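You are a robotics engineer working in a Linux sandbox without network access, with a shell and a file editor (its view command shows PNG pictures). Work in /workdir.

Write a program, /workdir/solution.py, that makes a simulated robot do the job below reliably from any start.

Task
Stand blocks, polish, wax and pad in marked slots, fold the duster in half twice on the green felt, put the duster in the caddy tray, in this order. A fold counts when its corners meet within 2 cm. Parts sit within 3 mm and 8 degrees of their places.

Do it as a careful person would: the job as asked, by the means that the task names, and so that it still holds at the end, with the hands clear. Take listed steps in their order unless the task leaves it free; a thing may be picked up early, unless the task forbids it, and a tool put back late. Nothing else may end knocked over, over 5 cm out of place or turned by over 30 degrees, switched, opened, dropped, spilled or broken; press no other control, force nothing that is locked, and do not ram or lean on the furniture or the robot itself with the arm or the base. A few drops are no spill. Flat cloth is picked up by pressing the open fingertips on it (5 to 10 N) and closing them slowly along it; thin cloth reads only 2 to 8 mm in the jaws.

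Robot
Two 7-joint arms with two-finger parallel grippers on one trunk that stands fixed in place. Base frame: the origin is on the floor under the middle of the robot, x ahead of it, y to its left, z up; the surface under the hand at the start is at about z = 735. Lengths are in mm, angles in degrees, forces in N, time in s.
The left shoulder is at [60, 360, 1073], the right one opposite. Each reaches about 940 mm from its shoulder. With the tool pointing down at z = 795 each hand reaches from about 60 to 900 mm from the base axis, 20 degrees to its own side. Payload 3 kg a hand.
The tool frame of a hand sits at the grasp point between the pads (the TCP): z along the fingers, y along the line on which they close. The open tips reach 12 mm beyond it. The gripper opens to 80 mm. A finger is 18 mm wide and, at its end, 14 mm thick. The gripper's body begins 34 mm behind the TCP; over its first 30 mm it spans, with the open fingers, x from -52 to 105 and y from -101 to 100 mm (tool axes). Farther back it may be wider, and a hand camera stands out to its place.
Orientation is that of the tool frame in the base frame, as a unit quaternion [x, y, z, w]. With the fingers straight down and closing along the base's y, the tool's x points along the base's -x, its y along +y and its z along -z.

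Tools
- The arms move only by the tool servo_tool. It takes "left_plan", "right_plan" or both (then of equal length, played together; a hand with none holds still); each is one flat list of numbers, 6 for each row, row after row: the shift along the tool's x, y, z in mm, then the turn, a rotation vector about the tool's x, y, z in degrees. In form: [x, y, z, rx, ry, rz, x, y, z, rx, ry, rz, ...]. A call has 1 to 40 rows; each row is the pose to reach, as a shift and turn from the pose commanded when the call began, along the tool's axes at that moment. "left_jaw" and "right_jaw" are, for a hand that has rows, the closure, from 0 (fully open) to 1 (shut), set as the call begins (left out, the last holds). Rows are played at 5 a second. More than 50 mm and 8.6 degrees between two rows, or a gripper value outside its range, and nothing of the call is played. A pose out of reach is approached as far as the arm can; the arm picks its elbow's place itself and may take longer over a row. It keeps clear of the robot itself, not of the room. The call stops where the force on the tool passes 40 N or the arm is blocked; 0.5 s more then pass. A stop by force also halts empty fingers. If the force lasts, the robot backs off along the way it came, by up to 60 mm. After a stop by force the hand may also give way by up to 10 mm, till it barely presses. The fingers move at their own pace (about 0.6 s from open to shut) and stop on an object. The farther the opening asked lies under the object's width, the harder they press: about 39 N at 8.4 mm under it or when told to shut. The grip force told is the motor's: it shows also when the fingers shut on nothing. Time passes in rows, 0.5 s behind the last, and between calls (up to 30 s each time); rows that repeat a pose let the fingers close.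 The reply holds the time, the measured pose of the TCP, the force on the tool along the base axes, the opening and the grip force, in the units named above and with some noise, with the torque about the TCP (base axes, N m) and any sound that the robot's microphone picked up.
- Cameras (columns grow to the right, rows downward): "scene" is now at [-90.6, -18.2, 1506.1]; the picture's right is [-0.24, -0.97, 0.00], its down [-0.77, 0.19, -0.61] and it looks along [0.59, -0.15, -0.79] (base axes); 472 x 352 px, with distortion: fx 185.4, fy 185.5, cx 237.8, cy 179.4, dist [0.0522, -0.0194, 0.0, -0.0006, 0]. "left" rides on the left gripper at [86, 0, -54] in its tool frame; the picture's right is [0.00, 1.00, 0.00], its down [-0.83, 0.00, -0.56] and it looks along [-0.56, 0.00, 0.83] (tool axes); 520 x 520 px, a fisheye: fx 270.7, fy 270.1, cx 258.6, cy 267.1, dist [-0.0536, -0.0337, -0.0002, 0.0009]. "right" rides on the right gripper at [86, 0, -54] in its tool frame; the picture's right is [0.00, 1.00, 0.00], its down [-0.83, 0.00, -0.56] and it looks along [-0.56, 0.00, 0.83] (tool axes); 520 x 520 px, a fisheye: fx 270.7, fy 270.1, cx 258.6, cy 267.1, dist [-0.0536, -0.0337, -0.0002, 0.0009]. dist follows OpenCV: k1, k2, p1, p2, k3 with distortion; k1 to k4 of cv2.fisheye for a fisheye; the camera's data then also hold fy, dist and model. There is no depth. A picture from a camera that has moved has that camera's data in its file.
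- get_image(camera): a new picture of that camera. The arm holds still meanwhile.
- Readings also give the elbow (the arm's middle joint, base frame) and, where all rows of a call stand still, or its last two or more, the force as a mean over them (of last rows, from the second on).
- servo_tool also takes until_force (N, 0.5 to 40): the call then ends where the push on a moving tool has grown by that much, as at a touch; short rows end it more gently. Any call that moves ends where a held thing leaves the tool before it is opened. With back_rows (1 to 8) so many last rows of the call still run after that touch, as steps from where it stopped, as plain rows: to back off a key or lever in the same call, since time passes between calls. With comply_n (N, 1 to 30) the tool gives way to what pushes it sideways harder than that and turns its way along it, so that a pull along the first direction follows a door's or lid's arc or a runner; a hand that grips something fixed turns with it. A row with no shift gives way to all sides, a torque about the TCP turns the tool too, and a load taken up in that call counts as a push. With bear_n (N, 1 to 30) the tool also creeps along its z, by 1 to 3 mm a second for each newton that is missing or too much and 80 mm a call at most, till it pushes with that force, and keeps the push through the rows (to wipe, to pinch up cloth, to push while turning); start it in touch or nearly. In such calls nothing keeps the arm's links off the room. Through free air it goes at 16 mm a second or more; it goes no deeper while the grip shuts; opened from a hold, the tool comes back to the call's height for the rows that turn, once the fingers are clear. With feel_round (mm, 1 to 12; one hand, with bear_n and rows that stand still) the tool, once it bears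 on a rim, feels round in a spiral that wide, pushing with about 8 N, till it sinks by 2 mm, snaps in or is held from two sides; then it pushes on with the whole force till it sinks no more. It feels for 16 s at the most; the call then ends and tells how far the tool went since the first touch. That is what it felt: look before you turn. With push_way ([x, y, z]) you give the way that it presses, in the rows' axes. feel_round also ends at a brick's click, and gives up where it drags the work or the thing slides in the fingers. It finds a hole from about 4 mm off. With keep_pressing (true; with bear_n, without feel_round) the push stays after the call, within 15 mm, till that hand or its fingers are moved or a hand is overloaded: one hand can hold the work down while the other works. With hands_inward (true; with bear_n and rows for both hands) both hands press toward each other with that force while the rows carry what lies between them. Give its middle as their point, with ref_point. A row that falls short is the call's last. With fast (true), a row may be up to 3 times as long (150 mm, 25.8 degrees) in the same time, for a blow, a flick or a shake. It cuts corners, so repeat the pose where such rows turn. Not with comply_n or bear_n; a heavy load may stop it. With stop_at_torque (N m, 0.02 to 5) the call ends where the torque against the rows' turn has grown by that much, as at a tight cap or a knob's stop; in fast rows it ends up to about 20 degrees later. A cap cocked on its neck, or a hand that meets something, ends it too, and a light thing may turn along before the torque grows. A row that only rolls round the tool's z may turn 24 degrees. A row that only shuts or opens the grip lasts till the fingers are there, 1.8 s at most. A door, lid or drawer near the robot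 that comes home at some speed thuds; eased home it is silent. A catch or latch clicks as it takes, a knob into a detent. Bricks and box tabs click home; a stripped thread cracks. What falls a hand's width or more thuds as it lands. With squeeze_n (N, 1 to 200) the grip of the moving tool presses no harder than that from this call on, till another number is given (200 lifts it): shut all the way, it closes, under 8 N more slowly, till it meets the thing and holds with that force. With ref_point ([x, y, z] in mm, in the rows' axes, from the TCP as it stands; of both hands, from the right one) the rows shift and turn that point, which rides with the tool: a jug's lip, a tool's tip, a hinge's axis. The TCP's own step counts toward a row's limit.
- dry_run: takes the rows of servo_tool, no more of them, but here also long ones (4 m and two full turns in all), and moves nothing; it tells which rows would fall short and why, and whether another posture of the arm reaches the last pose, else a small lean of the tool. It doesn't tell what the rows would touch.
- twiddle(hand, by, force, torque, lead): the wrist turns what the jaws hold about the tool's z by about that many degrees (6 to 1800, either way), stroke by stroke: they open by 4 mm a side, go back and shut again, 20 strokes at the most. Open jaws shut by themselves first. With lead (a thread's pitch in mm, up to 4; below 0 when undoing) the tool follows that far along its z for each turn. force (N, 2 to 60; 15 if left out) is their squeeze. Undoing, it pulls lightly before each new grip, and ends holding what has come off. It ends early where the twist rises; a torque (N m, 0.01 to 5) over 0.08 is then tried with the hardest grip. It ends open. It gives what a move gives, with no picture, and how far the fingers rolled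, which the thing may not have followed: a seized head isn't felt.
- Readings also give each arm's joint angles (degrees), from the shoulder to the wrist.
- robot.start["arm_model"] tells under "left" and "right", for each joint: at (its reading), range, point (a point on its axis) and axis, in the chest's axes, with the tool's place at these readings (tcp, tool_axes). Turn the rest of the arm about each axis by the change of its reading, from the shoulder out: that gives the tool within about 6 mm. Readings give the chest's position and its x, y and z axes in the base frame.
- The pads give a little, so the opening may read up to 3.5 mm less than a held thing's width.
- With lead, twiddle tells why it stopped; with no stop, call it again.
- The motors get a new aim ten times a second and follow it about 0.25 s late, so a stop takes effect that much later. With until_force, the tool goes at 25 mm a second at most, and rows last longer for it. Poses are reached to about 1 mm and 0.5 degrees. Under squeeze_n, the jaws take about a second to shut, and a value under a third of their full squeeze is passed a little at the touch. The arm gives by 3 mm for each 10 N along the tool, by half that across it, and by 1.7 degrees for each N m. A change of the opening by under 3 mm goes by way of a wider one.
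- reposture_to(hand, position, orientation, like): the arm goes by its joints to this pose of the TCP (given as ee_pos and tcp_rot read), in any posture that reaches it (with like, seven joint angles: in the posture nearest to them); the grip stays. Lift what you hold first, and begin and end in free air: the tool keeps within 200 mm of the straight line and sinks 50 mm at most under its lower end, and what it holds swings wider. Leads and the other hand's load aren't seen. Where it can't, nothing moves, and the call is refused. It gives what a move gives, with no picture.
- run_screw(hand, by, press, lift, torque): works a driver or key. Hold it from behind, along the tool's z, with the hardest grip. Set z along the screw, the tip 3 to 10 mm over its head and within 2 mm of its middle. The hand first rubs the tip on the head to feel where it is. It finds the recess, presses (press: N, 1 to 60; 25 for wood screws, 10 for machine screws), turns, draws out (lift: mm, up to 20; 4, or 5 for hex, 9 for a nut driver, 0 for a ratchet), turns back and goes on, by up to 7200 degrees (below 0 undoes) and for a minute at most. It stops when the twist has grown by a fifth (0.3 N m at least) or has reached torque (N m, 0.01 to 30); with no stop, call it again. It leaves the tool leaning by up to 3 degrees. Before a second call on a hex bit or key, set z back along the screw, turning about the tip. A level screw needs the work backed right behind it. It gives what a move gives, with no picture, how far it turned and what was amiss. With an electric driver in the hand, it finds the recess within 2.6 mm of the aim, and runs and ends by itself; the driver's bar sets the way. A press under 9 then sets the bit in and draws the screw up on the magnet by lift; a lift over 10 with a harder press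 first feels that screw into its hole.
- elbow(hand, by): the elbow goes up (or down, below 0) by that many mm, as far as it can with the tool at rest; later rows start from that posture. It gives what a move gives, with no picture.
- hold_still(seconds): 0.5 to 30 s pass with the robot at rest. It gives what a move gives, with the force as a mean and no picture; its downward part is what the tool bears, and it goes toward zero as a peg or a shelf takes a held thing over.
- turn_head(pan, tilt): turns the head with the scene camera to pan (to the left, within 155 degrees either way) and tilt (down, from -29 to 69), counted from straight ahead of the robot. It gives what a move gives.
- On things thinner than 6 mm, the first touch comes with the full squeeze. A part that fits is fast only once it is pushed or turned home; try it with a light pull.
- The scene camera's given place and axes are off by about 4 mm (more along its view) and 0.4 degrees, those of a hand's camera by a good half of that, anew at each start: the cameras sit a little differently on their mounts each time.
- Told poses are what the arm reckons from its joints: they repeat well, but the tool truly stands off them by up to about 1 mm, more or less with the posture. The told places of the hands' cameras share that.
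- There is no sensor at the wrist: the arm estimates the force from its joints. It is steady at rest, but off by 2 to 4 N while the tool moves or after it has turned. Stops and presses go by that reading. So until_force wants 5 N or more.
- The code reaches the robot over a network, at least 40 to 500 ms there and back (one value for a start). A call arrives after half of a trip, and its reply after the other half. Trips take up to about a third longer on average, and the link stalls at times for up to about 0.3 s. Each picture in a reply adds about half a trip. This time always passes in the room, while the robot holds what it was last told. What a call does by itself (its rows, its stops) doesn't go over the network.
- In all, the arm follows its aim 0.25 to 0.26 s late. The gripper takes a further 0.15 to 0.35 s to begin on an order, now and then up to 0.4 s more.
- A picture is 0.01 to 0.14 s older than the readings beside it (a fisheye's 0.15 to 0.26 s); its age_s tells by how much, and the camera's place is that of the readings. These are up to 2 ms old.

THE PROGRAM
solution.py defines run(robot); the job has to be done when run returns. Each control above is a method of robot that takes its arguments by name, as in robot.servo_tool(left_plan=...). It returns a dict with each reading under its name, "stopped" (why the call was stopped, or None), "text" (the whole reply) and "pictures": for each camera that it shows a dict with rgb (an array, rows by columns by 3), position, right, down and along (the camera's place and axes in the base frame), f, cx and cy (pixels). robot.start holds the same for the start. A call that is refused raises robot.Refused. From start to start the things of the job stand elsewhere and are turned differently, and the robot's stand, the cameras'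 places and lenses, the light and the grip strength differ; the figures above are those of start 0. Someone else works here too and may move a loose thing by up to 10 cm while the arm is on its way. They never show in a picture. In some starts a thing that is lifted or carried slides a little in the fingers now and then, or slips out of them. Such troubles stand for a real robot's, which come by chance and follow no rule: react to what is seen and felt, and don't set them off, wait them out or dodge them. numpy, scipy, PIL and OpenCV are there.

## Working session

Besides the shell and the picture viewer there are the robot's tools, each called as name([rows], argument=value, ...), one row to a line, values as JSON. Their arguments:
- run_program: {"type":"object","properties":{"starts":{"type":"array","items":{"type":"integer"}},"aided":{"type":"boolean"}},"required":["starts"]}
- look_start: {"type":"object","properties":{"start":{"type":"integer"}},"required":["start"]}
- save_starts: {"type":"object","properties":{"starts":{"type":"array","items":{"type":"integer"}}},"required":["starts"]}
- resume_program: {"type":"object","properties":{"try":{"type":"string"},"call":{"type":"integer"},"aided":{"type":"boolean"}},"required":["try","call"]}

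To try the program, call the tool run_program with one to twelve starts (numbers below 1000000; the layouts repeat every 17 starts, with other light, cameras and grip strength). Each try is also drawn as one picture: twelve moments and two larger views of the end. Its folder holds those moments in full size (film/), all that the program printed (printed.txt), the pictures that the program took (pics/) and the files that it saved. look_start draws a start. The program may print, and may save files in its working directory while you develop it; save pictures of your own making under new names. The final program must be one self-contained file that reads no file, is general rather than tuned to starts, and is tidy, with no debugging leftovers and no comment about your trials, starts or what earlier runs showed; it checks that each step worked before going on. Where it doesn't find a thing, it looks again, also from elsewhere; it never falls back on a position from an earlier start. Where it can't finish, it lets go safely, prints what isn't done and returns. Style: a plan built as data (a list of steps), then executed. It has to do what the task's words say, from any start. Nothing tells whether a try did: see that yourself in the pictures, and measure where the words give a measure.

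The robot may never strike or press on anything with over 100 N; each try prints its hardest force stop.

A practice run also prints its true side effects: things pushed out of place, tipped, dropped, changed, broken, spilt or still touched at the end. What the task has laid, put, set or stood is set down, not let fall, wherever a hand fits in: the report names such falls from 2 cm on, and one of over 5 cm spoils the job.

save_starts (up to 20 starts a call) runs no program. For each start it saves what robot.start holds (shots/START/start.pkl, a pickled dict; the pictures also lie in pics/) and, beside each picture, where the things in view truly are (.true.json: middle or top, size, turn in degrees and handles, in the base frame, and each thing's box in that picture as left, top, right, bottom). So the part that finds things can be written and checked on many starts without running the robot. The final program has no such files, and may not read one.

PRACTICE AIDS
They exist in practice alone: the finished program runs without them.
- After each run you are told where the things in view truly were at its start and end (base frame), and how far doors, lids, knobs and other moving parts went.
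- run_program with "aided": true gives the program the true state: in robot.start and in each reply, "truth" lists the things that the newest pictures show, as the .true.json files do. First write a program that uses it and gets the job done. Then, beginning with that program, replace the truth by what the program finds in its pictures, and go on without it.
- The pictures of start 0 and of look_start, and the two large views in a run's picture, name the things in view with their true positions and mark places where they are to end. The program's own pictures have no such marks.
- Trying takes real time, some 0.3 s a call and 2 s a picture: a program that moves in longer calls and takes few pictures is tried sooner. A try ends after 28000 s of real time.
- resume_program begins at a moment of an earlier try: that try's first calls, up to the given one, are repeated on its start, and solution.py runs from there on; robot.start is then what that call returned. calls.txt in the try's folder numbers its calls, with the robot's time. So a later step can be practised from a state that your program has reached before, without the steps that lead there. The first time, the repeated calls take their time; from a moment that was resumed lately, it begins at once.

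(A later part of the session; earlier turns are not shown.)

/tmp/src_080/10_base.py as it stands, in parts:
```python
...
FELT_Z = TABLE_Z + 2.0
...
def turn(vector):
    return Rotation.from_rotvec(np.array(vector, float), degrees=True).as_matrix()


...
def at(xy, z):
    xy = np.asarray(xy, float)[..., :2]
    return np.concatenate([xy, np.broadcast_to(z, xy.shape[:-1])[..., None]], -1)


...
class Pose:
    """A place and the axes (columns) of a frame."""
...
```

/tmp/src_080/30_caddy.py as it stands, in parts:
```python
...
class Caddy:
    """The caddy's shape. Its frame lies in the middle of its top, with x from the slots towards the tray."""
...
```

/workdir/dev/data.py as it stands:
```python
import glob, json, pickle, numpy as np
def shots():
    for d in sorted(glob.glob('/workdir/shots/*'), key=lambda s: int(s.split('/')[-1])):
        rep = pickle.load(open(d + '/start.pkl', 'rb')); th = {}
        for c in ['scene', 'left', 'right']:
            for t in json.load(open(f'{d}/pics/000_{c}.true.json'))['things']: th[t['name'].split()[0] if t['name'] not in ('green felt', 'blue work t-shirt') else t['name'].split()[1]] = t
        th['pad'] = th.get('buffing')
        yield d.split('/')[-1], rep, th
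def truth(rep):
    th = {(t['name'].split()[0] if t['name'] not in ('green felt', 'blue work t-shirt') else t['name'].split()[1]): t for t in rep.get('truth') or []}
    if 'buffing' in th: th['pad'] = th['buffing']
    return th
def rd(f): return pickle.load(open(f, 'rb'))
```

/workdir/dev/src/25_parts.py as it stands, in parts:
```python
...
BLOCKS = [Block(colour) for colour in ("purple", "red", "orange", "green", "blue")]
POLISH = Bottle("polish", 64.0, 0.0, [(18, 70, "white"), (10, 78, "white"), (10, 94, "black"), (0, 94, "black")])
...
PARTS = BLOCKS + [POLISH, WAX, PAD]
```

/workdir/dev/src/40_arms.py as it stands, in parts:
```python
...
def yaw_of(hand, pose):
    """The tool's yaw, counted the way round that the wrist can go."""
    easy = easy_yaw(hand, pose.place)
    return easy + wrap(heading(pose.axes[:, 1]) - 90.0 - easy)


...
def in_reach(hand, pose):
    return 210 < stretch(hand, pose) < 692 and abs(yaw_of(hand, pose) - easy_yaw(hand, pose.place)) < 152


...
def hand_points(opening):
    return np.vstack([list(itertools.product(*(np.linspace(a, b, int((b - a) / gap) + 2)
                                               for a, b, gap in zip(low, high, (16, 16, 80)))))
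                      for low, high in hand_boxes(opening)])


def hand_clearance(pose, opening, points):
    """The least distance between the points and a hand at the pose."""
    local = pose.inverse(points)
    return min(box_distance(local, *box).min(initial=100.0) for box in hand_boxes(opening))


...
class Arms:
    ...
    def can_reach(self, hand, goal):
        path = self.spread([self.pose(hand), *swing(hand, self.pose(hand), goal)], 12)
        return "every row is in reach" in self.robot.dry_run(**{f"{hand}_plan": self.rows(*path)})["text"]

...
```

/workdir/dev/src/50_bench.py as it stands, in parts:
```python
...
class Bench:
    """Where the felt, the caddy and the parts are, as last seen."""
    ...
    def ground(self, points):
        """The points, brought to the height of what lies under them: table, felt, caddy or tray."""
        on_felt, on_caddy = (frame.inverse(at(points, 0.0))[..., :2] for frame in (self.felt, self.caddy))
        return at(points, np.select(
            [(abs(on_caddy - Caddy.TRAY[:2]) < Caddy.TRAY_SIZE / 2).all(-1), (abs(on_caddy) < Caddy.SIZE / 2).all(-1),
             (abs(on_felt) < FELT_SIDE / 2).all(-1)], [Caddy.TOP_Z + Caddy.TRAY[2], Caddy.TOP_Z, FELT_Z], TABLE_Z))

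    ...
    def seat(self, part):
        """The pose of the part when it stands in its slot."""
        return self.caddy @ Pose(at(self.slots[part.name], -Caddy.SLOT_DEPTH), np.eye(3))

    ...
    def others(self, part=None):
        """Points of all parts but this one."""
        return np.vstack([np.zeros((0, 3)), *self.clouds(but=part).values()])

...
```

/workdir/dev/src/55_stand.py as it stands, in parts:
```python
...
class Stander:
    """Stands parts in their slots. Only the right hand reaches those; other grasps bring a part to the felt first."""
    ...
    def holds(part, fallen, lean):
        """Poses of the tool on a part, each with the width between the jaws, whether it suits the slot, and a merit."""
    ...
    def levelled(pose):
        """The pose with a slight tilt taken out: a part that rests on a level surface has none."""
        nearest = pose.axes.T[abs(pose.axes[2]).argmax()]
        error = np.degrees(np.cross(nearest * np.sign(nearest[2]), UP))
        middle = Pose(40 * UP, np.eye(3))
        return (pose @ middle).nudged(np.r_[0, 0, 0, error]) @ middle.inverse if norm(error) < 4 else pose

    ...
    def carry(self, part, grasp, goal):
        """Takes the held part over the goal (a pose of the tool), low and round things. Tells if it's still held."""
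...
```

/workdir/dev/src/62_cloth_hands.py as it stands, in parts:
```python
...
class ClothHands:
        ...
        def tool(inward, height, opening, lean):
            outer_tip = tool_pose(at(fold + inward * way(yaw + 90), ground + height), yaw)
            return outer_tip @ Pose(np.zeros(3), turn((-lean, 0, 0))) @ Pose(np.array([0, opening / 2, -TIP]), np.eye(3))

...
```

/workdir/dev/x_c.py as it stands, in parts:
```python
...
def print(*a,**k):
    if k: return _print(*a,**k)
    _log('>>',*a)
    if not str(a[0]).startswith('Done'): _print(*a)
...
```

run_program(starts=[52,53,55,56,59,61,63,64], aided=true)

```text
start 52: the program ran to its end; ended at 442 s after 244 calls; force stops 0; side effects: none; picture: runs/081_start52/film.png
truly, at the start (base frame, mm): purple sanding block middle [453.0, 259.0, 765.0], turned 79.0 degrees; red sanding block middle [464.0, 142.0, 765.0], turned 8.0 degrees; orange sanding block middle [413.0, -77.0, 767.0], turned -95.0 degrees; green sanding block middle [396.0, 45.0, 767.0], turned -146.0 degrees; blue sanding block middle [422.0, -21.0, 767.0], turned 113.0 degrees; polish bottle middle [375.0, 228.0, 782.0], turned 15.0 degrees; wax tin middle [539.0, 147.0, 762.0], turned 169.0 degrees; buffing pad middle [395.0, 139.0, 773.0], turned -69.0 degrees; duster middle [753.0, 128.0, 753.0], its own corners [[717.0, 229.0, 738.0], [801.0, 218.0, 747.0], [753.0, 29.0, 736.0], [654.0, 111.0, 736.0]], 25% lying open; green felt top [514.0, -106.0, 737.0], turned 90.0 degrees; caddy tray top [626.0, -436.0, 741.0], turned -90.0 degrees; finishing caddy middle [542.0, -436.0, 752.0], turned -90.0 degrees; door lever middle [922.0, 462.0, 1021.0], turned to -0.0 degrees (shut 0.0, open 40.0)
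truly, at the end (base frame, mm): purple sanding block middle [393.0, -341.0, 773.0], turned 90.0 degrees; red sanding block middle [407.0, -393.0, 799.0], turned -87.0 degrees; orange sanding block middle [392.0, -436.0, 773.0], turned -90.0 degrees; green sanding block middle [392.0, -483.0, 773.0], turned -90.0 degrees; blue sanding block middle [392.0, -530.0, 773.0], turned 90.0 degrees; polish bottle middle [471.0, -359.0, 790.0], turned 13.0 degrees; wax tin middle [471.0, -435.0, 770.0], turned 120.0 degrees; buffing pad middle [471.0, -515.0, 781.0], turned -75.0 degrees; duster middle [753.0, 128.0, 753.0], its own corners [[717.0, 229.0, 738.0], [801.0, 218.0, 747.0], [753.0, 29.0, 736.0], [654.0, 111.0, 736.0]], 25% lying open; green felt top [514.0, -106.0, 737.0], turned 90.0 degrees; caddy tray top [626.0, -436.0, 741.0], turned -90.0 degrees; finishing caddy middle [542.0, -436.0, 752.0], turned -90.0 degrees; blue work t-shirt middle [479.0, -848.0, 785.0], its own corners (two of the hem, then the upper outer ends) [[436.0, -947.0, 741.0], [455.0, -915.0, 740.0], [519.0, -945.0, 769.0], [505.0, -945.0, 743.0]], the middle of its top edge [501.0, -790.0, 818.0], 12% lying open; washing basket middle [485.0, -845.0, 777.0], turned -180.0 degrees
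truly, parts that move: door lever turns from 0 (shut) to 40 (open) degrees: -0 at the start, -0 to -0 on the way, -0 at the end

start 53: the program ran to its end; ended at 590 s after 306 calls; force stops 0; side effects: none; picture: runs/081_start53/film.png
truly, at the start (base frame, mm): purple sanding block middle [501.0, -39.0, 767.0], turned -116.0 degrees; red sanding block middle [495.0, 107.0, 765.0], turned 143.0 degrees; orange sanding block middle [694.0, -54.0, 767.0], turned -133.0 degrees; green sanding block middle [432.0, 131.0, 765.0], turned -3.0 degrees; blue sanding block middle [377.0, 137.0, 765.0], turned -162.0 degrees; polish bottle middle [534.0, 186.0, 782.0], turned -176.0 degrees; wax tin middle [466.0, 273.0, 762.0], turned -158.0 degrees; buffing pad middle [555.0, 26.0, 775.0], turned -104.0 degrees; duster middle [803.0, 161.0, 752.0], its own corners [[732.0, 242.0, 736.0], [822.0, 262.0, 744.0], [817.0, 65.0, 736.0], [710.0, 168.0, 741.0]], 28% lying open; green felt top [564.0, -106.0, 737.0], turned 90.0 degrees; caddy tray top [676.0, -436.0, 741.0], turned -90.0 degrees; finishing caddy middle [592.0, -436.0, 752.0], turned -90.0 degrees
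truly, at the end (base frame, mm): purple sanding block middle [443.0, -342.0, 773.0], turned -90.0 degrees; red sanding block middle [442.0, -389.0, 773.0], turned 91.0 degrees; orange sanding block middle [442.0, -437.0, 773.0], turned -90.0 degrees; green sanding block middle [442.0, -483.0, 773.0], turned -90.0 degrees; blue sanding block middle [442.0, -530.0, 773.0], turned -90.0 degrees; polish bottle middle [521.0, -358.0, 790.0], turned -176.0 degrees; wax tin middle [521.0, -437.0, 770.0], turned -146.0 degrees; buffing pad middle [521.0, -515.0, 781.0], turned -103.0 degrees; duster middle [803.0, 161.0, 752.0], its own corners [[732.0, 242.0, 736.0], [822.0, 262.0, 744.0], [817.0, 65.0, 736.0], [710.0, 168.0, 741.0]], 28% lying open; green felt top [564.0, -106.0, 737.0], turned 90.0 degrees; caddy tray top [676.0, -436.0, 741.0], turned -90.0 degrees; finishing caddy middle [592.0, -436.0, 752.0], turned -90.0 degrees; blue work t-shirt middle [529.0, -849.0, 785.0], its own corners (two of the hem, then the upper outer ends) [[486.0, -947.0, 741.0], [505.0, -915.0, 740.0], [569.0, -945.0, 769.0], [554.0, -945.0, 743.0]], the middle of its top edge [551.0, -790.0, 818.0], 12% lying open; washing basket middle [535.0, -845.0, 777.0], turned 180.0 degrees

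start 55: the program ran to its end; ended at 641 s after 267 calls; force stops 11, the hardest at 40 N; side effects: none; picture: runs/081_start55/film.png
truly, at the start (base frame, mm): purple sanding block middle [336.0, 137.0, 765.0], turned 4.0 degrees; red sanding block middle [459.0, 110.0, 765.0], turned 147.0 degrees; orange sanding block middle [533.0, 113.0, 765.0], turned 74.0 degrees; green sanding block middle [307.0, 223.0, 765.0], turned -150.0 degrees; blue sanding block middle [397.0, 117.0, 765.0], turned 22.0 degrees; polish bottle middle [421.0, 239.0, 782.0], turned 91.0 degrees; wax tin middle [535.0, 170.0, 762.0], turned -102.0 degrees; buffing pad middle [352.0, 28.0, 775.0], turned 10.0 degrees; duster middle [670.0, 108.0, 751.0], its own corners [[597.0, 179.0, 740.0], [685.0, 197.0, 736.0], [668.0, 49.0, 736.0], [594.0, 54.0, 738.0]], 24% lying open; green felt top [464.0, -106.0, 737.0], turned 90.0 degrees; caddy tray top [576.0, -436.0, 741.0], turned -90.0 degrees; door lever middle [872.0, 461.0, 1021.0], turned to -0.0 degrees (shut 0.0, open 40.0); finishing caddy middle [492.0, -436.0, 752.0], turned -90.0 degrees
truly, at the end (base frame, mm): purple sanding block middle [300.0, -302.0, 765.0], turned -89.0 degrees; red sanding block middle [342.0, -389.0, 773.0], turned 90.0 degrees; orange sanding block middle [343.0, -435.0, 773.0], turned 90.0 degrees; green sanding block middle [342.0, -484.0, 773.0], turned 90.0 degrees; blue sanding block middle [342.0, -530.0, 773.0], turned -90.0 degrees; polish bottle middle [421.0, 239.0, 782.0], turned 91.0 degrees; wax tin middle [535.0, 170.0, 762.0], turned -102.0 degrees; buffing pad middle [352.0, 28.0, 775.0], turned 10.0 degrees; duster middle [670.0, 108.0, 751.0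], its own corners [[597.0, 179.0, 740.0], [685.0, 197.0, 736.0], [668.0, 49.0, 736.0], [594.0, 54.0, 738.0]], 24% lying open; green felt top [464.0, -106.0, 737.0], turned 90.0 degrees; caddy tray top [576.0, -436.0, 741.0], turned -90.0 degrees; finishing caddy middle [492.0, -436.0, 752.0], turned -90.0 degrees; blue work t-shirt middle [429.0, -849.0, 785.0], its own corners (two of the hem, then the upper outer ends) [[386.0, -947.0, 741.0], [405.0, -915.0, 740.0], [469.0, -945.0, 769.0], [454.0, -945.0, 743.0]], the middle of its top edge [451.0, -790.0, 818.0], 12% lying open; washing basket middle [435.0, -845.0, 777.0], turned 180.0 degrees
truly, parts that move: door lever turns from 0 (shut) to 40 (open) degrees: -0 at the start, -0 to -0 on the way, -0 at the end
the purple block would not go into its slot

start 56: the program ran to its end; ended at 763 s after 364 calls; force stops 0; side effects: none; picture: runs/081_start56/film.png
truly, at the start (base frame, mm): purple sanding block middle [350.0, 288.0, 765.0], turned 142.0 degrees; red sanding block middle [363.0, 6.0, 767.0], turned -132.0 degrees; orange sanding block middle [386.0, 96.0, 767.0], turned -68.0 degrees; green sanding block middle [445.0, 261.0, 765.0], turned -101.0 degrees; blue sanding block middle [362.0, 212.0, 765.0], turned -18.0 degrees; polish bottle middle [569.0, 281.0, 782.0], turned -148.0 degrees; wax tin middle [550.0, 202.0, 762.0], turned 34.0 degrees; buffing pad middle [416.0, 202.0, 773.0], turned -87.0 degrees; duster middle [731.0, 172.0, 750.0], its own corners [[668.0, 201.0, 736.0], [706.0, 272.0, 741.0], [779.0, 92.0, 736.0], [670.0, 134.0, 736.0]], 26% lying open; green felt top [514.0, -56.0, 737.0], turned 90.0 degrees; caddy tray top [626.0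, -386.0, 741.0], turned -90.0 degrees; door lever middle [922.0, 511.0, 1021.0], turned to -0.0 degrees (shut 0.0, open 40.0); finishing caddy middle [542.0, -386.0, 752.0], turned -90.0 degrees
truly, at the end (base frame, mm): purple sanding block middle [393.0, -292.0, 773.0], turned 90.0 degrees; red sanding block middle [391.0, -339.0, 773.0], turned -90.0 degrees; orange sanding block middle [392.0, -386.0, 773.0], turned -90.0 degrees; green sanding block middle [391.0, -432.0, 773.0], turned -90.0 degrees; blue sanding block middle [393.0, -479.0, 773.0], turned -90.0 degrees; polish bottle middle [478.0, -129.0, 755.0], turned 180.0 degrees; wax tin middle [550.0, 202.0, 762.0], turned 34.0 degrees; buffing pad middle [416.0, 202.0, 773.0], turned -87.0 degrees; duster middle [731.0, 172.0, 750.0], its own corners [[668.0, 201.0, 736.0], [706.0, 272.0, 741.0], [779.0, 92.0, 736.0], [670.0, 134.0, 736.0]], 26% lying open; green felt top [514.0, -56.0, 737.0], turned 90.0 degrees; caddy tray top [626.0, -386.0, 741.0], turned -90.0 degrees; finishing caddy middle [542.0, -386.0, 752.0], turned -90.0 degrees; blue work t-shirt middle [479.0, -799.0, 785.0], its own corners (two of the hem, then the upper outer ends) [[436.0, -897.0, 741.0], [455.0, -865.0, 740.0], [519.0, -895.0, 769.0], [504.0, -895.0, 743.0]], the middle of its top edge [501.0, -740.0, 818.0], 12% lying open; washing basket middle [485.0, -795.0, 777.0], turned 180.0 degrees
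truly, parts that move: door lever turns from 0 (shut) to 40 (open) degrees: -0 at the start, -0 to -0 on the way, -0 at the end
the polish would not go into its slot

start 59: the program ran to its end; ended at 406 s after 221 calls; force stops 0; side effects: none; picture: runs/081_start59/film.png
truly, at the start (base frame, mm): purple sanding block middle [515.0, 131.0, 765.0], turned 112.0 degrees; red sanding block middle [372.0, 80.0, 765.0], turned 175.0 degrees; orange sanding block middle [437.0, 70.0, 765.0], turned -103.0 degrees; green sanding block middle [461.0, -35.0, 767.0], turned 120.0 degrees; blue sanding block middle [668.0, -35.0, 767.0], turned -112.0 degrees; polish bottle middle [662.0, 186.0, 782.0], turned -52.0 degrees; wax tin middle [626.0, 94.0, 762.0], turned 32.0 degrees; buffing pad middle [567.0, -64.0, 775.0], turned 69.0 degrees; duster middle [772.0, 54.0, 752.0], its own corners [[701.0, 139.0, 745.0], [786.0, 149.0, 736.0], [788.0, -40.0, 736.0], [682.0, 38.0, 736.0]], 26% lying open; green felt top [564.0, -156.0, 737.0], turned 90.0 degrees; caddy tray top [676.0, -486.0, 741.0], turned -90.0 degrees; finishing caddy middle [592.0, -486.0, 752.0], turned -90.0 degrees
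truly, at the end (base frame, mm): purple sanding block middle [444.0, -392.0, 782.0], turned 90.0 degrees; red sanding block middle [442.0, -439.0, 773.0], turned 90.0 degrees; orange sanding block middle [441.0, -487.0, 773.0], turned -90.0 degrees; green sanding block middle [442.0, -533.0, 773.0], turned 90.0 degrees; blue sanding block middle [443.0, -580.0, 773.0], turned -90.0 degrees; polish bottle middle [521.0, -408.0, 790.0], turned -101.0 degrees; wax tin middle [522.0, -487.0, 770.0], turned 32.0 degrees; buffing pad middle [522.0, -564.0, 781.0], turned 68.0 degrees; duster middle [772.0, 54.0, 752.0], its own corners [[701.0, 139.0, 745.0], [786.0, 149.0, 736.0], [788.0, -40.0, 736.0], [682.0, 38.0, 736.0]], 26% lying open; green felt top [564.0, -156.0, 737.0], turned 90.0 degrees; caddy tray top [676.0, -486.0, 741.0], turned -90.0 degrees; finishing caddy middle [592.0, -486.0, 752.0], turned -90.0 degrees; blue work t-shirt middle [529.0, -899.0, 785.0], its own corners (two of the hem, then the upper outer ends) [[486.0, -997.0, 741.0], [505.0, -965.0, 740.0], [569.0, -995.0, 769.0], [554.0, -995.0, 743.0]], the middle of its top edge [551.0, -840.0, 818.0], 12% lying open; washing basket middle [535.0, -895.0, 777.0], turned 180.0 degrees

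start 61: the program ran to its end; ended at 565 s after 296 calls; force stops 1, the hardest at 40 N; side effects: none; picture: runs/081_start61/film.png
truly, at the start (base frame, mm): purple sanding block middle [474.0, 218.0, 765.0], turned -129.0 degrees; red sanding block middle [305.0, 164.0, 765.0], turned 21.0 degrees; orange sanding block middle [409.0, 230.0, 765.0], turned -162.0 degrees; green sanding block middle [359.0, 227.0, 765.0], turned 18.0 degrees; blue sanding block middle [398.0, 36.0, 767.0], turned -60.0 degrees; polish bottle middle [376.0, 149.0, 782.0], turned 29.0 degrees; wax tin middle [452.0, 148.0, 762.0], turned 79.0 degrees; buffing pad middle [557.0, -80.0, 775.0], turned 86.0 degrees; duster middle [687.0, 145.0, 752.0], its own corners [[641.0, 222.0, 737.0], [730.0, 231.0, 743.0], [677.0, 57.0, 736.0], [599.0, 133.0, 736.0]], 25% lying open; green felt top [464.0, -106.0, 737.0], turned 90.0 degrees; caddy tray top [576.0, -436.0, 741.0], turned -90.0 degrees; finishing caddy middle [492.0, -436.0, 752.0], turned -90.0 degrees
truly, at the end (base frame, mm): purple sanding block middle [340.0, -342.0, 782.0], turned -90.0 degrees; red sanding block middle [342.0, -389.0, 773.0], turned -90.0 degrees; orange sanding block middle [342.0, -436.0, 773.0], turned -90.0 degrees; green sanding block middle [342.0, -483.0, 773.0], turned -90.0 degrees; blue sanding block middle [343.0, -531.0, 773.0], turned -90.0 degrees; polish bottle middle [420.0, -358.0, 790.0], turned 57.0 degrees; wax tin middle [421.0, -436.0, 770.0], turned 92.0 degrees; buffing pad middle [422.0, -513.0, 781.0], turned 87.0 degrees; duster middle [687.0, 145.0, 752.0], its own corners [[641.0, 222.0, 737.0], [730.0, 231.0, 743.0], [677.0, 57.0, 736.0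], [599.0, 133.0, 736.0]], 25% lying open; green felt top [464.0, -106.0, 737.0], turned 90.0 degrees; caddy tray top [576.0, -436.0, 741.0], turned -90.0 degrees; finishing caddy middle [492.0, -436.0, 752.0], turned -90.0 degrees; blue work t-shirt middle [429.0, -848.0, 785.0], its own corners (two of the hem, then the upper outer ends) [[386.0, -947.0, 741.0], [405.0, -915.0, 740.0], [469.0, -945.0, 769.0], [455.0, -945.0, 743.0]], the middle of its top edge [451.0, -790.0, 818.0], 12% lying open; washing basket middle [435.0, -845.0, 777.0], turned -180.0 degrees

start 63: the program ran to its end; ended at 622 s after 320 calls; force stops 0; side effects: none; picture: runs/081_start63/film.png
truly, at the start (base frame, mm): purple sanding block middle [583.0, -57.0, 767.0], turned 124.0 degrees; red sanding block middle [527.0, 90.0, 765.0], turned 53.0 degrees; orange sanding block middle [281.0, 64.0, 765.0], turned -139.0 degrees; green sanding block middle [306.0, -72.0, 767.0], turned -172.0 degrees; blue sanding block middle [435.0, 172.0, 765.0], turned -121.0 degrees; polish bottle middle [527.0, -121.0, 784.0], turned -158.0 degrees; wax tin middle [399.0, 98.0, 762.0], turned -66.0 degrees; buffing pad middle [349.0, -4.0, 775.0], turned -73.0 degrees; duster middle [718.0, 95.0, 751.0], its own corners [[634.0, 149.0, 744.0], [710.0, 194.0, 738.0], [763.0, 4.0, 736.0], [652.0, 46.0, 737.0]], 28% lying open; green felt top [464.0, -156.0, 737.0], turned 90.0 degrees; caddy tray top [576.0, -486.0, 741.0], turned -90.0 degrees; finishing caddy middle [492.0, -486.0, 752.0], turned -90.0 degrees; door lever middle [872.0, 412.0, 1021.0], turned to -0.0 degrees (shut 0.0, open 40.0)
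truly, at the end (base frame, mm): purple sanding block middle [342.0, -392.0, 773.0], turned 90.0 degrees; red sanding block middle [342.0, -438.0, 773.0], turned 90.0 degrees; orange sanding block middle [341.0, -486.0, 773.0], turned 90.0 degrees; green sanding block middle [343.0, -532.0, 773.0], turned 90.0 degrees; blue sanding block middle [342.0, -579.0, 773.0], turned -90.0 degrees; polish bottle middle [421.0, -408.0, 790.0], turned -4.0 degrees; wax tin middle [491.0, -405.0, 763.0], turned -1.0 degrees; buffing pad middle [349.0, -4.0, 775.0], turned -73.0 degrees; duster middle [718.0, 95.0, 751.0], its own corners [[634.0, 149.0, 744.0], [710.0, 194.0, 738.0], [763.0, 4.0, 736.0], [652.0, 46.0, 737.0]], 28% lying open; green felt top [464.0, -156.0, 737.0], turned 90.0 degrees; caddy tray top [576.0, -486.0, 741.0], turned -90.0 degrees; finishing caddy middle [492.0, -486.0, 752.0], turned -90.0 degrees; blue work t-shirt middle [429.0, -898.0, 785.0], its own corners (two of the hem, then the upper outer ends) [[386.0, -997.0, 741.0], [405.0, -965.0, 740.0], [469.0, -995.0, 769.0], [455.0, -995.0, 743.0]], the middle of its top edge [451.0, -840.0, 818.0], 12% lying open; washing basket middle [435.0, -895.0, 777.0], turned -180.0 degrees
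truly, parts that move: door lever turns from 0 (shut) to 40 (open) degrees: -0 at the start, -0 to -0 on the way, -0 at the end
the wax would not go into its slot

start 64: the program ran to its end; ended at 567 s after 319 calls; force stops 0; side effects: none; picture: runs/081_start64/film.png
truly, at the start (base frame, mm): purple sanding block middle [643.0, 34.0, 767.0], turned -102.0 degrees; red sanding block middle [432.0, 234.0, 765.0], turned 16.0 degrees; orange sanding block middle [505.0, -8.0, 767.0], turned 131.0 degrees; green sanding block middle [376.0, 179.0, 765.0], turned 156.0 degrees; blue sanding block middle [562.0, -18.0, 767.0], turned -174.0 degrees; polish bottle middle [537.0, 286.0, 782.0], turned -90.0 degrees; wax tin middle [603.0, 224.0, 762.0], turned -98.0 degrees; buffing pad middle [509.0, 216.0, 773.0], turned -117.0 degrees; duster middle [732.0, 153.0, 752.0], its own corners [[671.0, 233.0, 740.0], [758.0, 247.0, 742.0], [738.0, 58.0, 736.0], [642.0, 115.0, 738.0]], 26% lying open; green felt top [514.0, -56.0, 737.0], turned 90.0 degrees; caddy tray top [626.0, -386.0, 741.0], turned -90.0 degrees; finishing caddy middle [542.0, -386.0, 752.0], turned -90.0 degrees
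truly, at the end (base frame, mm): purple sanding block middle [391.0, -292.0, 773.0], turned -90.0 degrees; red sanding block middle [392.0, -339.0, 773.0], turned -90.0 degrees; orange sanding block middle [392.0, -385.0, 773.0], turned 90.0 degrees; green sanding block middle [392.0, -433.0, 773.0], turned 90.0 degrees; blue sanding block middle [392.0, -480.0, 773.0], turned 90.0 degrees; polish bottle middle [477.0, -128.0, 755.0], turned 1.0 degrees; wax tin middle [603.0, 224.0, 762.0], turned -98.0 degrees; buffing pad middle [509.0, 216.0, 773.0], turned -117.0 degrees; duster middle [732.0, 153.0, 752.0], its own corners [[671.0, 233.0, 740.0], [758.0, 247.0, 742.0], [738.0, 58.0, 736.0], [642.0, 115.0, 738.0]], 26% lying open; green felt top [514.0, -56.0, 737.0], turned 90.0 degrees; caddy tray top [626.0, -386.0, 741.0], turned -90.0 degrees; finishing caddy middle [542.0, -386.0, 752.0], turned -90.0 degrees; blue work t-shirt middle [479.0, -798.0, 785.0], its own corners (two of the hem, then the upper outer ends) [[436.0, -897.0, 741.0], [455.0, -865.0, 740.0], [519.0, -895.0, 769.0], [505.0, -895.0, 743.0]], the middle of its top edge [501.0, -740.0, 818.0], 12% lying open; washing basket middle [485.0, -795.0, 777.0], turned -180.0 degrees
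the polish would not go into its slot
```

```bash
cd /workdir/dev; cat > sl.sh <<'E'
#!/bin/bash
# short log: sl.sh RUN from to [grep]
grep -v "track_caddy\|touch \[\]\|survey ()\|measure_hold\|measure_caddy\|carry.*> True\|can_reach.*True\|unwind" /workdir/runs/$1/log.txt | awk -F'[[ ]' -v a=${2:-0} -v b=${3:-9999} '$2>=a && $2<=b' | grep -E "${4:-.}" | sed -E 's/ [0-9]+s w[0-9]+\]/]/; s/ block//g; s/, \(V(, V)*\), arr//; s/-> None//; s/, 0\.([0-9][0-9])\)/ s\1/; s/\.[0-9]*//g; s/  +/ /g; s/\[ /[/g; s/left the tool.*/left/; s/foot \[[^]]*\] //; s/, /,/g' | cut -c1-${W:-150} | uniq -f1 -w50
E
for s in 52 53 55 56 59 61 63 64; do echo == $s; ./sl.sh 081_start$s 0 999 DROPPED; done; echo; ./sl.sh 081_start52 0 999 "\(red|D red"; for s in 59 61; do ./sl.sh 081_start$s 0 999 "(check_seated|try_slot) \((purple|polish|wax)"; done
```

```text
== 52
[73] DROPPED blue False [-23 264 131] TRUE [519,-171,767] yaw 112 tilt 0
[129] DROPPED red False [-136 42 132] TRUE [407,-393,799] yaw -87 tilt 0
[179] DROPPED wax True [1 62 131] TRUE [541,-353,768] yaw 170 tilt 0
== 53
[52] DROPPED blue False [-25 50 132] TRUE [622,-384,766] yaw -84 tilt 90
[73] DROPPED green True [-111 287 131] TRUE [490,-129,767] yaw -37 tilt 0
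[112] DROPPED red False [-110 134 131] TRUE [479,-304,765] yaw 90 tilt 0
[151] DROPPED purple False [-131 342 131] TRUE [463,-93,767] yaw -110 tilt 0
[220] DROPPED polish False [-62 111 132] TRUE [530,-325,816] yaw -176 tilt 0
[261] DROPPED wax True [12 129 131] TRUE [616,-279,764] yaw -146 tilt 0
== 55
[42] DROPPED red False [-148 47 131] TRUE [342,-389,773] yaw 90 tilt 0
[74] DROPPED purple True [-161 144 130] TRUE [300,-302,765] yaw -89 tilt 30
== 56
[60] DROPPED purple True [-149 146 132] TRUE [370,-252,765] yaw 90 tilt 30
[109] DROPPED blue True [-31 265 131] TRUE [498,-143,767] yaw -51 tilt 0
[237] DROPPED polish False [-54 193 132] TRUE [488,-194,784] yaw -146 tilt 0
== 59
[93] DROPPED purple False [-152 95 131] TRUE [444,-392,782] yaw 90 tilt 54
[121] DROPPED polish True [-59 88 131] TRUE [541,-449,787] yaw -173 tilt 90
[191] DROPPED pad False [7 150 131] TRUE [598,-335,775] yaw 68 tilt 0
== 61
[90] DROPPED orange True [-32 252 131] TRUE [450,-198,767] yaw -128 tilt 0
[130] DROPPED purple True [-150 95 131] TRUE [364,-340,799] yaw -89 tilt 2
[145] DROPPED polish False [-67 95 131] TRUE [425,-342,816] yaw 28 tilt 0
[205] DROPPED wax False [-9 49 132] TRUE [524,-387,763] yaw 90 tilt 90
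[266] DROPPED pad False [14 257 131] TRUE [508,-179,775] yaw 86 tilt 0
== 63
[43] DROPPED orange True [-101 182 131] TRUE [416,-270,767] yaw 130 tilt 0
[98] DROPPED green True [-125 353 131] TRUE [367,-154,767] yaw 175 tilt 0
[118] DROPPED purple False [-141 107 131] TRUE [351,-379,799] yaw 92 tilt 0
[171] DROPPED polish True [-28 120 131] TRUE [503,-320,762] yaw 8 tilt 81
[216] DROPPED wax False [15 95 131] TRUE [507,-424,763] yaw 0 tilt 90
== 64
[56] DROPPED blue False [-33 52 131] TRUE [513,-335,799] yaw 125 tilt 0
[123] DROPPED red True [-33 115 131] TRUE [553,-217,762] yaw -42 tilt 90
[190] DROPPED polish True [-56 83 130] TRUE [471,-341,787] yaw -4 tilt 90

[14] search (red) -> (P([464 143 735 ] [0 0 96]) s71 TRUE [464,142,765] yaw 8 tilt 0
[16] recheck (red,V) P([465 142 734] [-1 -0 97]) TRUE [464,142,765] yaw 8 tilt 0
[35] recheck (red,V) P([466 140 734] [-1 -0 98]) TRUE [464,142,765] yaw 8 tilt 0
[83] search (red) -> (P([464 143 735 ] [0 0 96]) s71 TRUE [464,142,765] yaw 8 tilt 0
[122] recheck (red,V) P([464 142 734] [1 -0 98 ]) TRUE [464,142,765] yaw 8 tilt 0
[125] pick (red,G(right w20 True up [0 0])) -> True TRUE [465,142,765] yaw 8 tilt 1
[129] DROPPED red False [-136 42 132] TRUE [407,-393,799] yaw -87 tilt 0
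[130] carry (red,G(right w20 True up [0 0]),P([392 -389 816] [0 -179 -0 ])) -> False TRUE [407,-393,799] yaw -87 tilt 0
[133] check_seated (red,V) P([392 -388 743] [-0 0 0]) TRUE [407,-393,799] yaw -87 tilt 0
[99] check_seated (purple,V) P([441 -392 743] [-0 0 0]) TRUE [444,-392,782] yaw 90 tilt 54
[125] check_seated (polish,V) None TRUE [541,-449,787] yaw -173 tilt 90
[158] try_slot (polish,G(right w36 True up [0 -0]),(0,0)) -> True TRUE [521,-408,790] yaw -102 tilt 0
[163] check_seated (polish,V) P([520 -408 743 ] [-0 -0 0]) TRUE [521,-408,790] yaw -101 tilt 0
[177] try_slot (wax,G(right w44 True up [0 -0]),(0,0)) -> True TRUE [522,-487,770] yaw 32 tilt 0
[182] check_seated (wax,V) P([520 -486 742] [-0 -0 0]) TRUE [522,-487,770] yaw 32 tilt 0
[136] check_seated (purple,V) P([341 -342 743 ] [-0 0 -0]) TRUE [364,-340,799] yaw -89 tilt 2
[149] check_seated (polish,V) None TRUE [425,-342,816] yaw 28 tilt 0
[191] try_slot (polish,G(right w36 True up [0 0 ]),(0,0)) -> True TRUE [421,-358,790] yaw 58 tilt 0
[196] check_seated (polish,V) P([421 -358 742] [-0 -0 -0]) TRUE [420,-358,790] yaw 57 tilt 0
[252] try_slot (wax,G(right w44 True up [0 -0]),(0,0)) -> True TRUE [421,-436,770] yaw 92 tilt 1
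[257] check_seated (wax,V) P([421 -437 743 ] [-0 -0 -0]) TRUE [421,-436,770] yaw 92 tilt 0
```

```bash
cd /workdir/dev; ./sl.sh 081_start55 74 135 "purple|stop"; echo; ./sl.sh 081_start56 237 300 "polish|stop"; echo; ./sl.sh 081_start64 190 270 "polish|stop";  echo; ./sl.sh 081_start63 171 262 "(hunt|pick|nudge|aside|recheck) \((polish|wax)|stop"
```

```text
[74] DROPPED purple True [-161 144 130] TRUE [300,-302,765] yaw -89 tilt 30
[75] carry (purple,G(right w20 True up [12 -0]),P([340 -341 817] [-0 -167 0])) -> False TRUE [300,-302,765] yaw -89 tilt 30
[80] check_seated (purple,V) None TRUE [300,-302,765] yaw -89 tilt 30
[87] search (purple) -> (P([302 -296 735 ] [0 0 -2]) s60 TRUE [300,-302,765] yaw -89 tilt 30
[115] stop: ['left hand out of reach,approached as far as the arm can: row 19 (row 19: the arm would meet the other arm; short by 9 mm and 1 degrees)'
[120] pick (purple,G(left w50 False up [0 0])) -> False TRUE [300,-302,765] yaw -89 tilt 30
[121] stop: ['left hand out of reach,approached as far as the arm can: row 15 (row 15: the arm would meet the other arm; short by 11 mm and 0 degrees)
[126] pick (purple,G(left w20 False up [0 0])) -> False TRUE [300,-302,765] yaw -89 tilt 30
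[127] stop: row 23 (right hand): the force on the tool passed its limit at 40 N (the readings are from after the stop) (hand on the other arm) ['left 
[128] stop: ['left hand out of reach,approached as far as the arm can: row 2 (row 2: the arm would meet the other arm; short by 33 mm and 0 degrees)']
[130] stop: row 23 (left hand): the force on the tool passed its limit at 40 N (the readings are from after the stop) (hand on the other arm) ['left h
[131] stop: ['left hand out of reach,approached as far as the arm can: row 2 (row 2: the arm would meet the other arm; short by 31 mm and 0 degrees)']
[132] pick (purple,G(left w20 False up [0 0])) -> False TRUE [300,-302,765] yaw -89 tilt 30
[133] stop: ['left hand out of reach,approached as far as the arm can: row 15 (row 15: the arm would meet the other arm; short by 9 mm and 1 degrees)'

[237] DROPPED polish False [-54 193 132] TRUE [488,-194,784] yaw -146 tilt 0
[238] carry (polish,G(right w36 True up [0 0]),P([471 -308 832 ] [126 -127 0])) -> False TRUE [488,-194,784] yaw -146 tilt 0
[247] search (polish) -> (P([486 -194 737 ] [0 0 -0]) s67 TRUE [488,-194,784] yaw -146 tilt 0
[251] recheck (polish,V) P([487 -193 737] [0 -0 -0 ]) TRUE [488,-194,784] yaw -146 tilt 0
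[254] pick (polish,G(right w36 True up [-0 0])) -> True TRUE [487,-194,784] yaw -146 tilt 0
[258] carry (polish,G(right w36 True up [-0 0]),P([470 -309 831] [127 -127 -0])) -> False TRUE [467,-348,787] yaw 179 tilt 90
[261] check_seated (polish,V) None TRUE [467,-348,787] yaw 179 tilt 90
[268] search (polish) -> (P([252 -60 735 ] [0 0 -0]) s17 TRUE [467,-348,787] yaw 179 tilt 90
[268] hunt (polish) -> (P([291 -74 753 ] [69 69 -69]) s27 TRUE [467,-348,787] yaw 179 tilt 90
[274] search (polish) -> (P([208 458 735 ] [0 0 -0]) s12 TRUE [467,-348,787] yaw 179 tilt 90
[274] hunt (polish) -> (P([466 -301 787 ] [69 69 -69]) s67 TRUE [467,-348,787] yaw 179 tilt 90
[276] recheck (polish,V) P([466 -300 786] [70 68 -70]) TRUE [467,-348,787] yaw 179 tilt 90
[279] pick (polish,G(right w36 False up [57 -0])) -> True TRUE [466,-348,787] yaw 179 tilt 90
[285] set_aside (polish,G(right w36 False up [57 -0])) TRUE [480,-158,755] yaw -180 tilt 90
[287] recheck (polish,V) P([478 -110 754] [73 61 -61]) TRUE [480,-158,755] yaw -180 tilt 90
[290] pick (polish,G(right w36 False up [57 -0 ])) -> True TRUE [480,-158,755] yaw -180 tilt 90
[296] set_aside (polish,G(right w36 False up [57 -0 ])) TRUE [482,-131,755] yaw 180 tilt 90
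[298] recheck (polish,V) P([481 -83 754] [73 61 -62]) TRUE [482,-131,755] yaw 180 tilt 90

[190] DROPPED polish True [-56 83 130] TRUE [471,-341,787] yaw -4 tilt 90
[191] carry (polish,G(right w36 True up [0 0]),P([472 -309 832] [126 -127 -0])) -> False TRUE [471,-341,787] yaw -4 tilt 90
[194] check_seated (polish,V) None TRUE [471,-341,787] yaw -4 tilt 90
[201] search (polish) -> (P([275 -234 735 ] [0 0 -0]) s23 TRUE [471,-341,787] yaw -4 tilt 90
[201] hunt (polish) -> (P([291 -106 745] [-42 11 -1]),0) TRUE [471,-341,787] yaw -4 tilt 90
[207] search (polish) -> (P([251 -542 735 ] [0 0 -0]) s08 TRUE [471,-341,787] yaw -4 tilt 90
[207] hunt (polish) -> (P([474 -295 787 ] [72 67 -72]) s63 TRUE [471,-341,787] yaw -4 tilt 90
[209] recheck (polish,V) P([474 -295 786] [72 66 -72]) TRUE [471,-341,787] yaw -4 tilt 90
[212] pick (polish,G(right w36 False up [57 0 ])) -> True TRUE [471,-341,787] yaw -4 tilt 90
[218] set_aside (polish,G(right w36 False up [57 0 ])) TRUE [479,-157,755] yaw 0 tilt 90
[220] recheck (polish,V) P([479 -111 754] [73 61 -61]) TRUE [479,-157,755] yaw 0 tilt 90
[223] pick (polish,G(right w36 False up [57 -0])) -> True TRUE [480,-157,755] yaw -1 tilt 90
[229] set_aside (polish,G(right w36 False up [57 -0])) TRUE [478,-128,755] yaw -1 tilt 90
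[231] recheck (polish,V) P([479 -82 754] [74 60 -62]) TRUE [478,-128,755] yaw -1 tilt 90
[234] pick (polish,G(right w36 False up [57 0])) -> True TRUE [478,-127,755] yaw 0 tilt 90
[240] set_aside (polish,G(right w36 False up [57 0])) TRUE [478,-128,755] yaw 0 tilt 90
[242] recheck (polish,V) P([478 -82 754] [73 61 -61]) TRUE [478,-128,755] yaw 0 tilt 90
[245] pick (polish,G(right w36 False up [57 -0])) -> True TRUE [478,-128,755] yaw 0 tilt 90
[251] set_aside (polish,G(right w36 False up [57 -0])) TRUE [478,-128,755] yaw 0 tilt 90
[253] recheck (polish,V) P([479 -83 754] [73 61 -62]) TRUE [478,-128,755] yaw 0 tilt 90
[256] pick (polish,G(right w36 False up [57 -0])) -> True TRUE [478,-128,755] yaw 0 tilt 90
[262] set_aside (polish,G(right w36 False up [57 -0])) TRUE [478,-127,755] yaw 0 tilt 90
[264] recheck (polish,V) P([479 -82 754] [73 61 -62]) TRUE [478,-127,755] yaw 0 tilt 90
[267] pick (polish,G(right w36 False up [57 0 ])) -> True TRUE [479,-127,755] yaw 1 tilt 90

[180] hunt (polish) -> (P([494 -270 758 ] [78 7 5]) s52 TRUE [503,-320,762] yaw 8 tilt 81
[182] recheck (polish,V) P([494 -273 757] [79 8 6]) TRUE [503,-320,762] yaw 8 tilt 81
[185] pick (polish,G(right w36 False up [-41 -0])) -> True TRUE [504,-320,762] yaw 8 tilt 81
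[191] set_aside (polish,G(right w36 False up [-41 -0])) TRUE [521,-250,784] yaw -4 tilt 0
[195] recheck (polish,V) P([521 -249 737] [-0 -0 -0 ]) TRUE [521,-250,784] yaw -4 tilt 0
[198] pick (polish,G(right w36 True up [0 -0])) -> True TRUE [521,-250,784] yaw -4 tilt 0
[209] recheck (wax,V) P([399 98 735] [0 -0 0 ]) TRUE [399,98,762] yaw -66 tilt 0
[212] pick (wax,G(right w44 True up [0 -0])) -> True TRUE [399,98,762] yaw -66 tilt 0
[225] hunt (wax) -> (P([508 -393 763 ] [69 69 -69]) s60 TRUE [507,-424,763] yaw 0 tilt 90
[227] recheck (wax,V) P([507 -395 763 ] [68 69 -69 ]) TRUE [507,-424,763] yaw 0 tilt 90
[234] nudge (wax) TRUE [493,-417,763] yaw -1 tilt 90
[241] hunt (wax) -> (P([492 -389 763 ] [69 69 -69]) s61 TRUE [493,-417,763] yaw -1 tilt 90
[243] recheck (wax,V) P([492 -389 763] [69 68 -69]) TRUE [493,-417,763] yaw -1 tilt 90
[248] nudge (wax) TRUE [490,-410,763] yaw -1 tilt 90
[255] hunt (wax) -> (P([495 -384 763 ] [69 68 -69]) s49 TRUE [490,-410,763] yaw -1 tilt 90
[261] hunt (wax) -> (P([490 -381 763 ] [69 68 -69]) s55 TRUE [490,-410,763] yaw -1 tilt 90
```

```bash
cd /workdir/dev; awk -F'[[ ]' '$2>=254 && $2<=258' ../runs/081_start56/log.txt | cut -c1-200; python3 - <<'E'
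from lib import *
b=Bench(None); b.felt=Pose(at((514,-56),FELT_Z),np.eye(3)); b.caddy=Pose(at((542,-386),769),np.eye(3))
b.slots=dict(zip([p.name for p in PARTS],Caddy.SLOTS+[h for h,_ in Caddy.HOLES])); b.poses={p:b.seat(p) for p in BLOCKS}
st=Stander(None,b); b.poses[POLISH]=Pose(np.array([478.5,-82.5,754.5]),turn((73.5,61.5,-61.8)))
pose=st.levelled(b.poses[POLISH]); print(pose)
for hold,w,s,m in st.holds(POLISH,True,0):
    tool=pose@hold
    if tool.tilt>122 and m>-10:
        p=tool(hand_points(50.)); print(m,round(tool.tilt),tool.axes[2,1].round(2),in_reach('right',tool),in_reach('left',tool),round(yaw_of('right',tool)),(p-b.ground(p))[:,2].min().round(1),hand_clearance(tool,50,b.others(POLISH)).round())
E
```

```text
[254 559s w694] pick (polish, G(right w36 True foot [-0.4 -0.2 63.2] up [-0.2  0.2])) -> True TRUE [487.0, -194.0, 784.0] yaw -146.0 tilt 0
[256 564s w701]    stop: row 2 (right hand): touch [] [ 471. -309.  859.] 19.8/13N
[258 566s w705] carry (polish, G(right w36 True foot [-0.4 -0.2 63.2] up [-0.2  0.2]), P([ 470.5 -309.1  831.5] [ 127.1 -127.4   -0.3])) -> False TRUE [467.0, -348.0, 787.0] yaw 179.0 tilt 90
Pose(place=array([478.5, -82.5, 754.5]), axes=array([[ 0.18,  0.98,  0.  ],
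       [-0.01,  0.  , -1.  ],
       [-0.98,  0.18,  0.01]]))
-3 128 0.18 False False -90 -2.0 0.0
-2 135 0.18 False False -90 -2.4 7.0
-3 126 0.35 False False -90 -12.6 0.0
-2 133 0.35 False True -90 -8.4 0.0
-3 122 0.5 False False -90 -29.0 0.0
-2 129 0.5 False True -90 -24.2 0.0
-2 124 0.65 False True -90 -39.7 0.0
-5 129 0.64 True False 90 -34.9 44.0
-5 135 0.5 True False 90 -18.7 44.0
-5 140 0.34 True False 90 -8.2 44.0
-5 143 0.17 True False 90 -3.8 43.0
-5 144 -0.0 True False 90 -0.3 36.0
-5 143 -0.18 True False 90 -3.9 25.0
-5 140 -0.35 True False 90 -8.4 15.0
-5 135 -0.5 True False 90 -19.4 7.0
-5 128 -0.65 True False 90 -35.5 0.0
-2 124 -0.64 False False -90 -39.1 57.0
-3 123 -0.5 False False -90 -28.4 31.0
-2 129 -0.5 False False -90 -23.4 46.0
-3 126 -0.34 False False -90 -11.9 20.0
-2 133 -0.34 False False -90 -8.1 36.0
-3 128 -0.17 False False -90 -1.8 10.0
-2 135 -0.17 False False -90 -2.2 27.0
-3 128 0.0 False False -90 4.5 0.0
-2 136 0.0 False False -90 4.1 19.0
```

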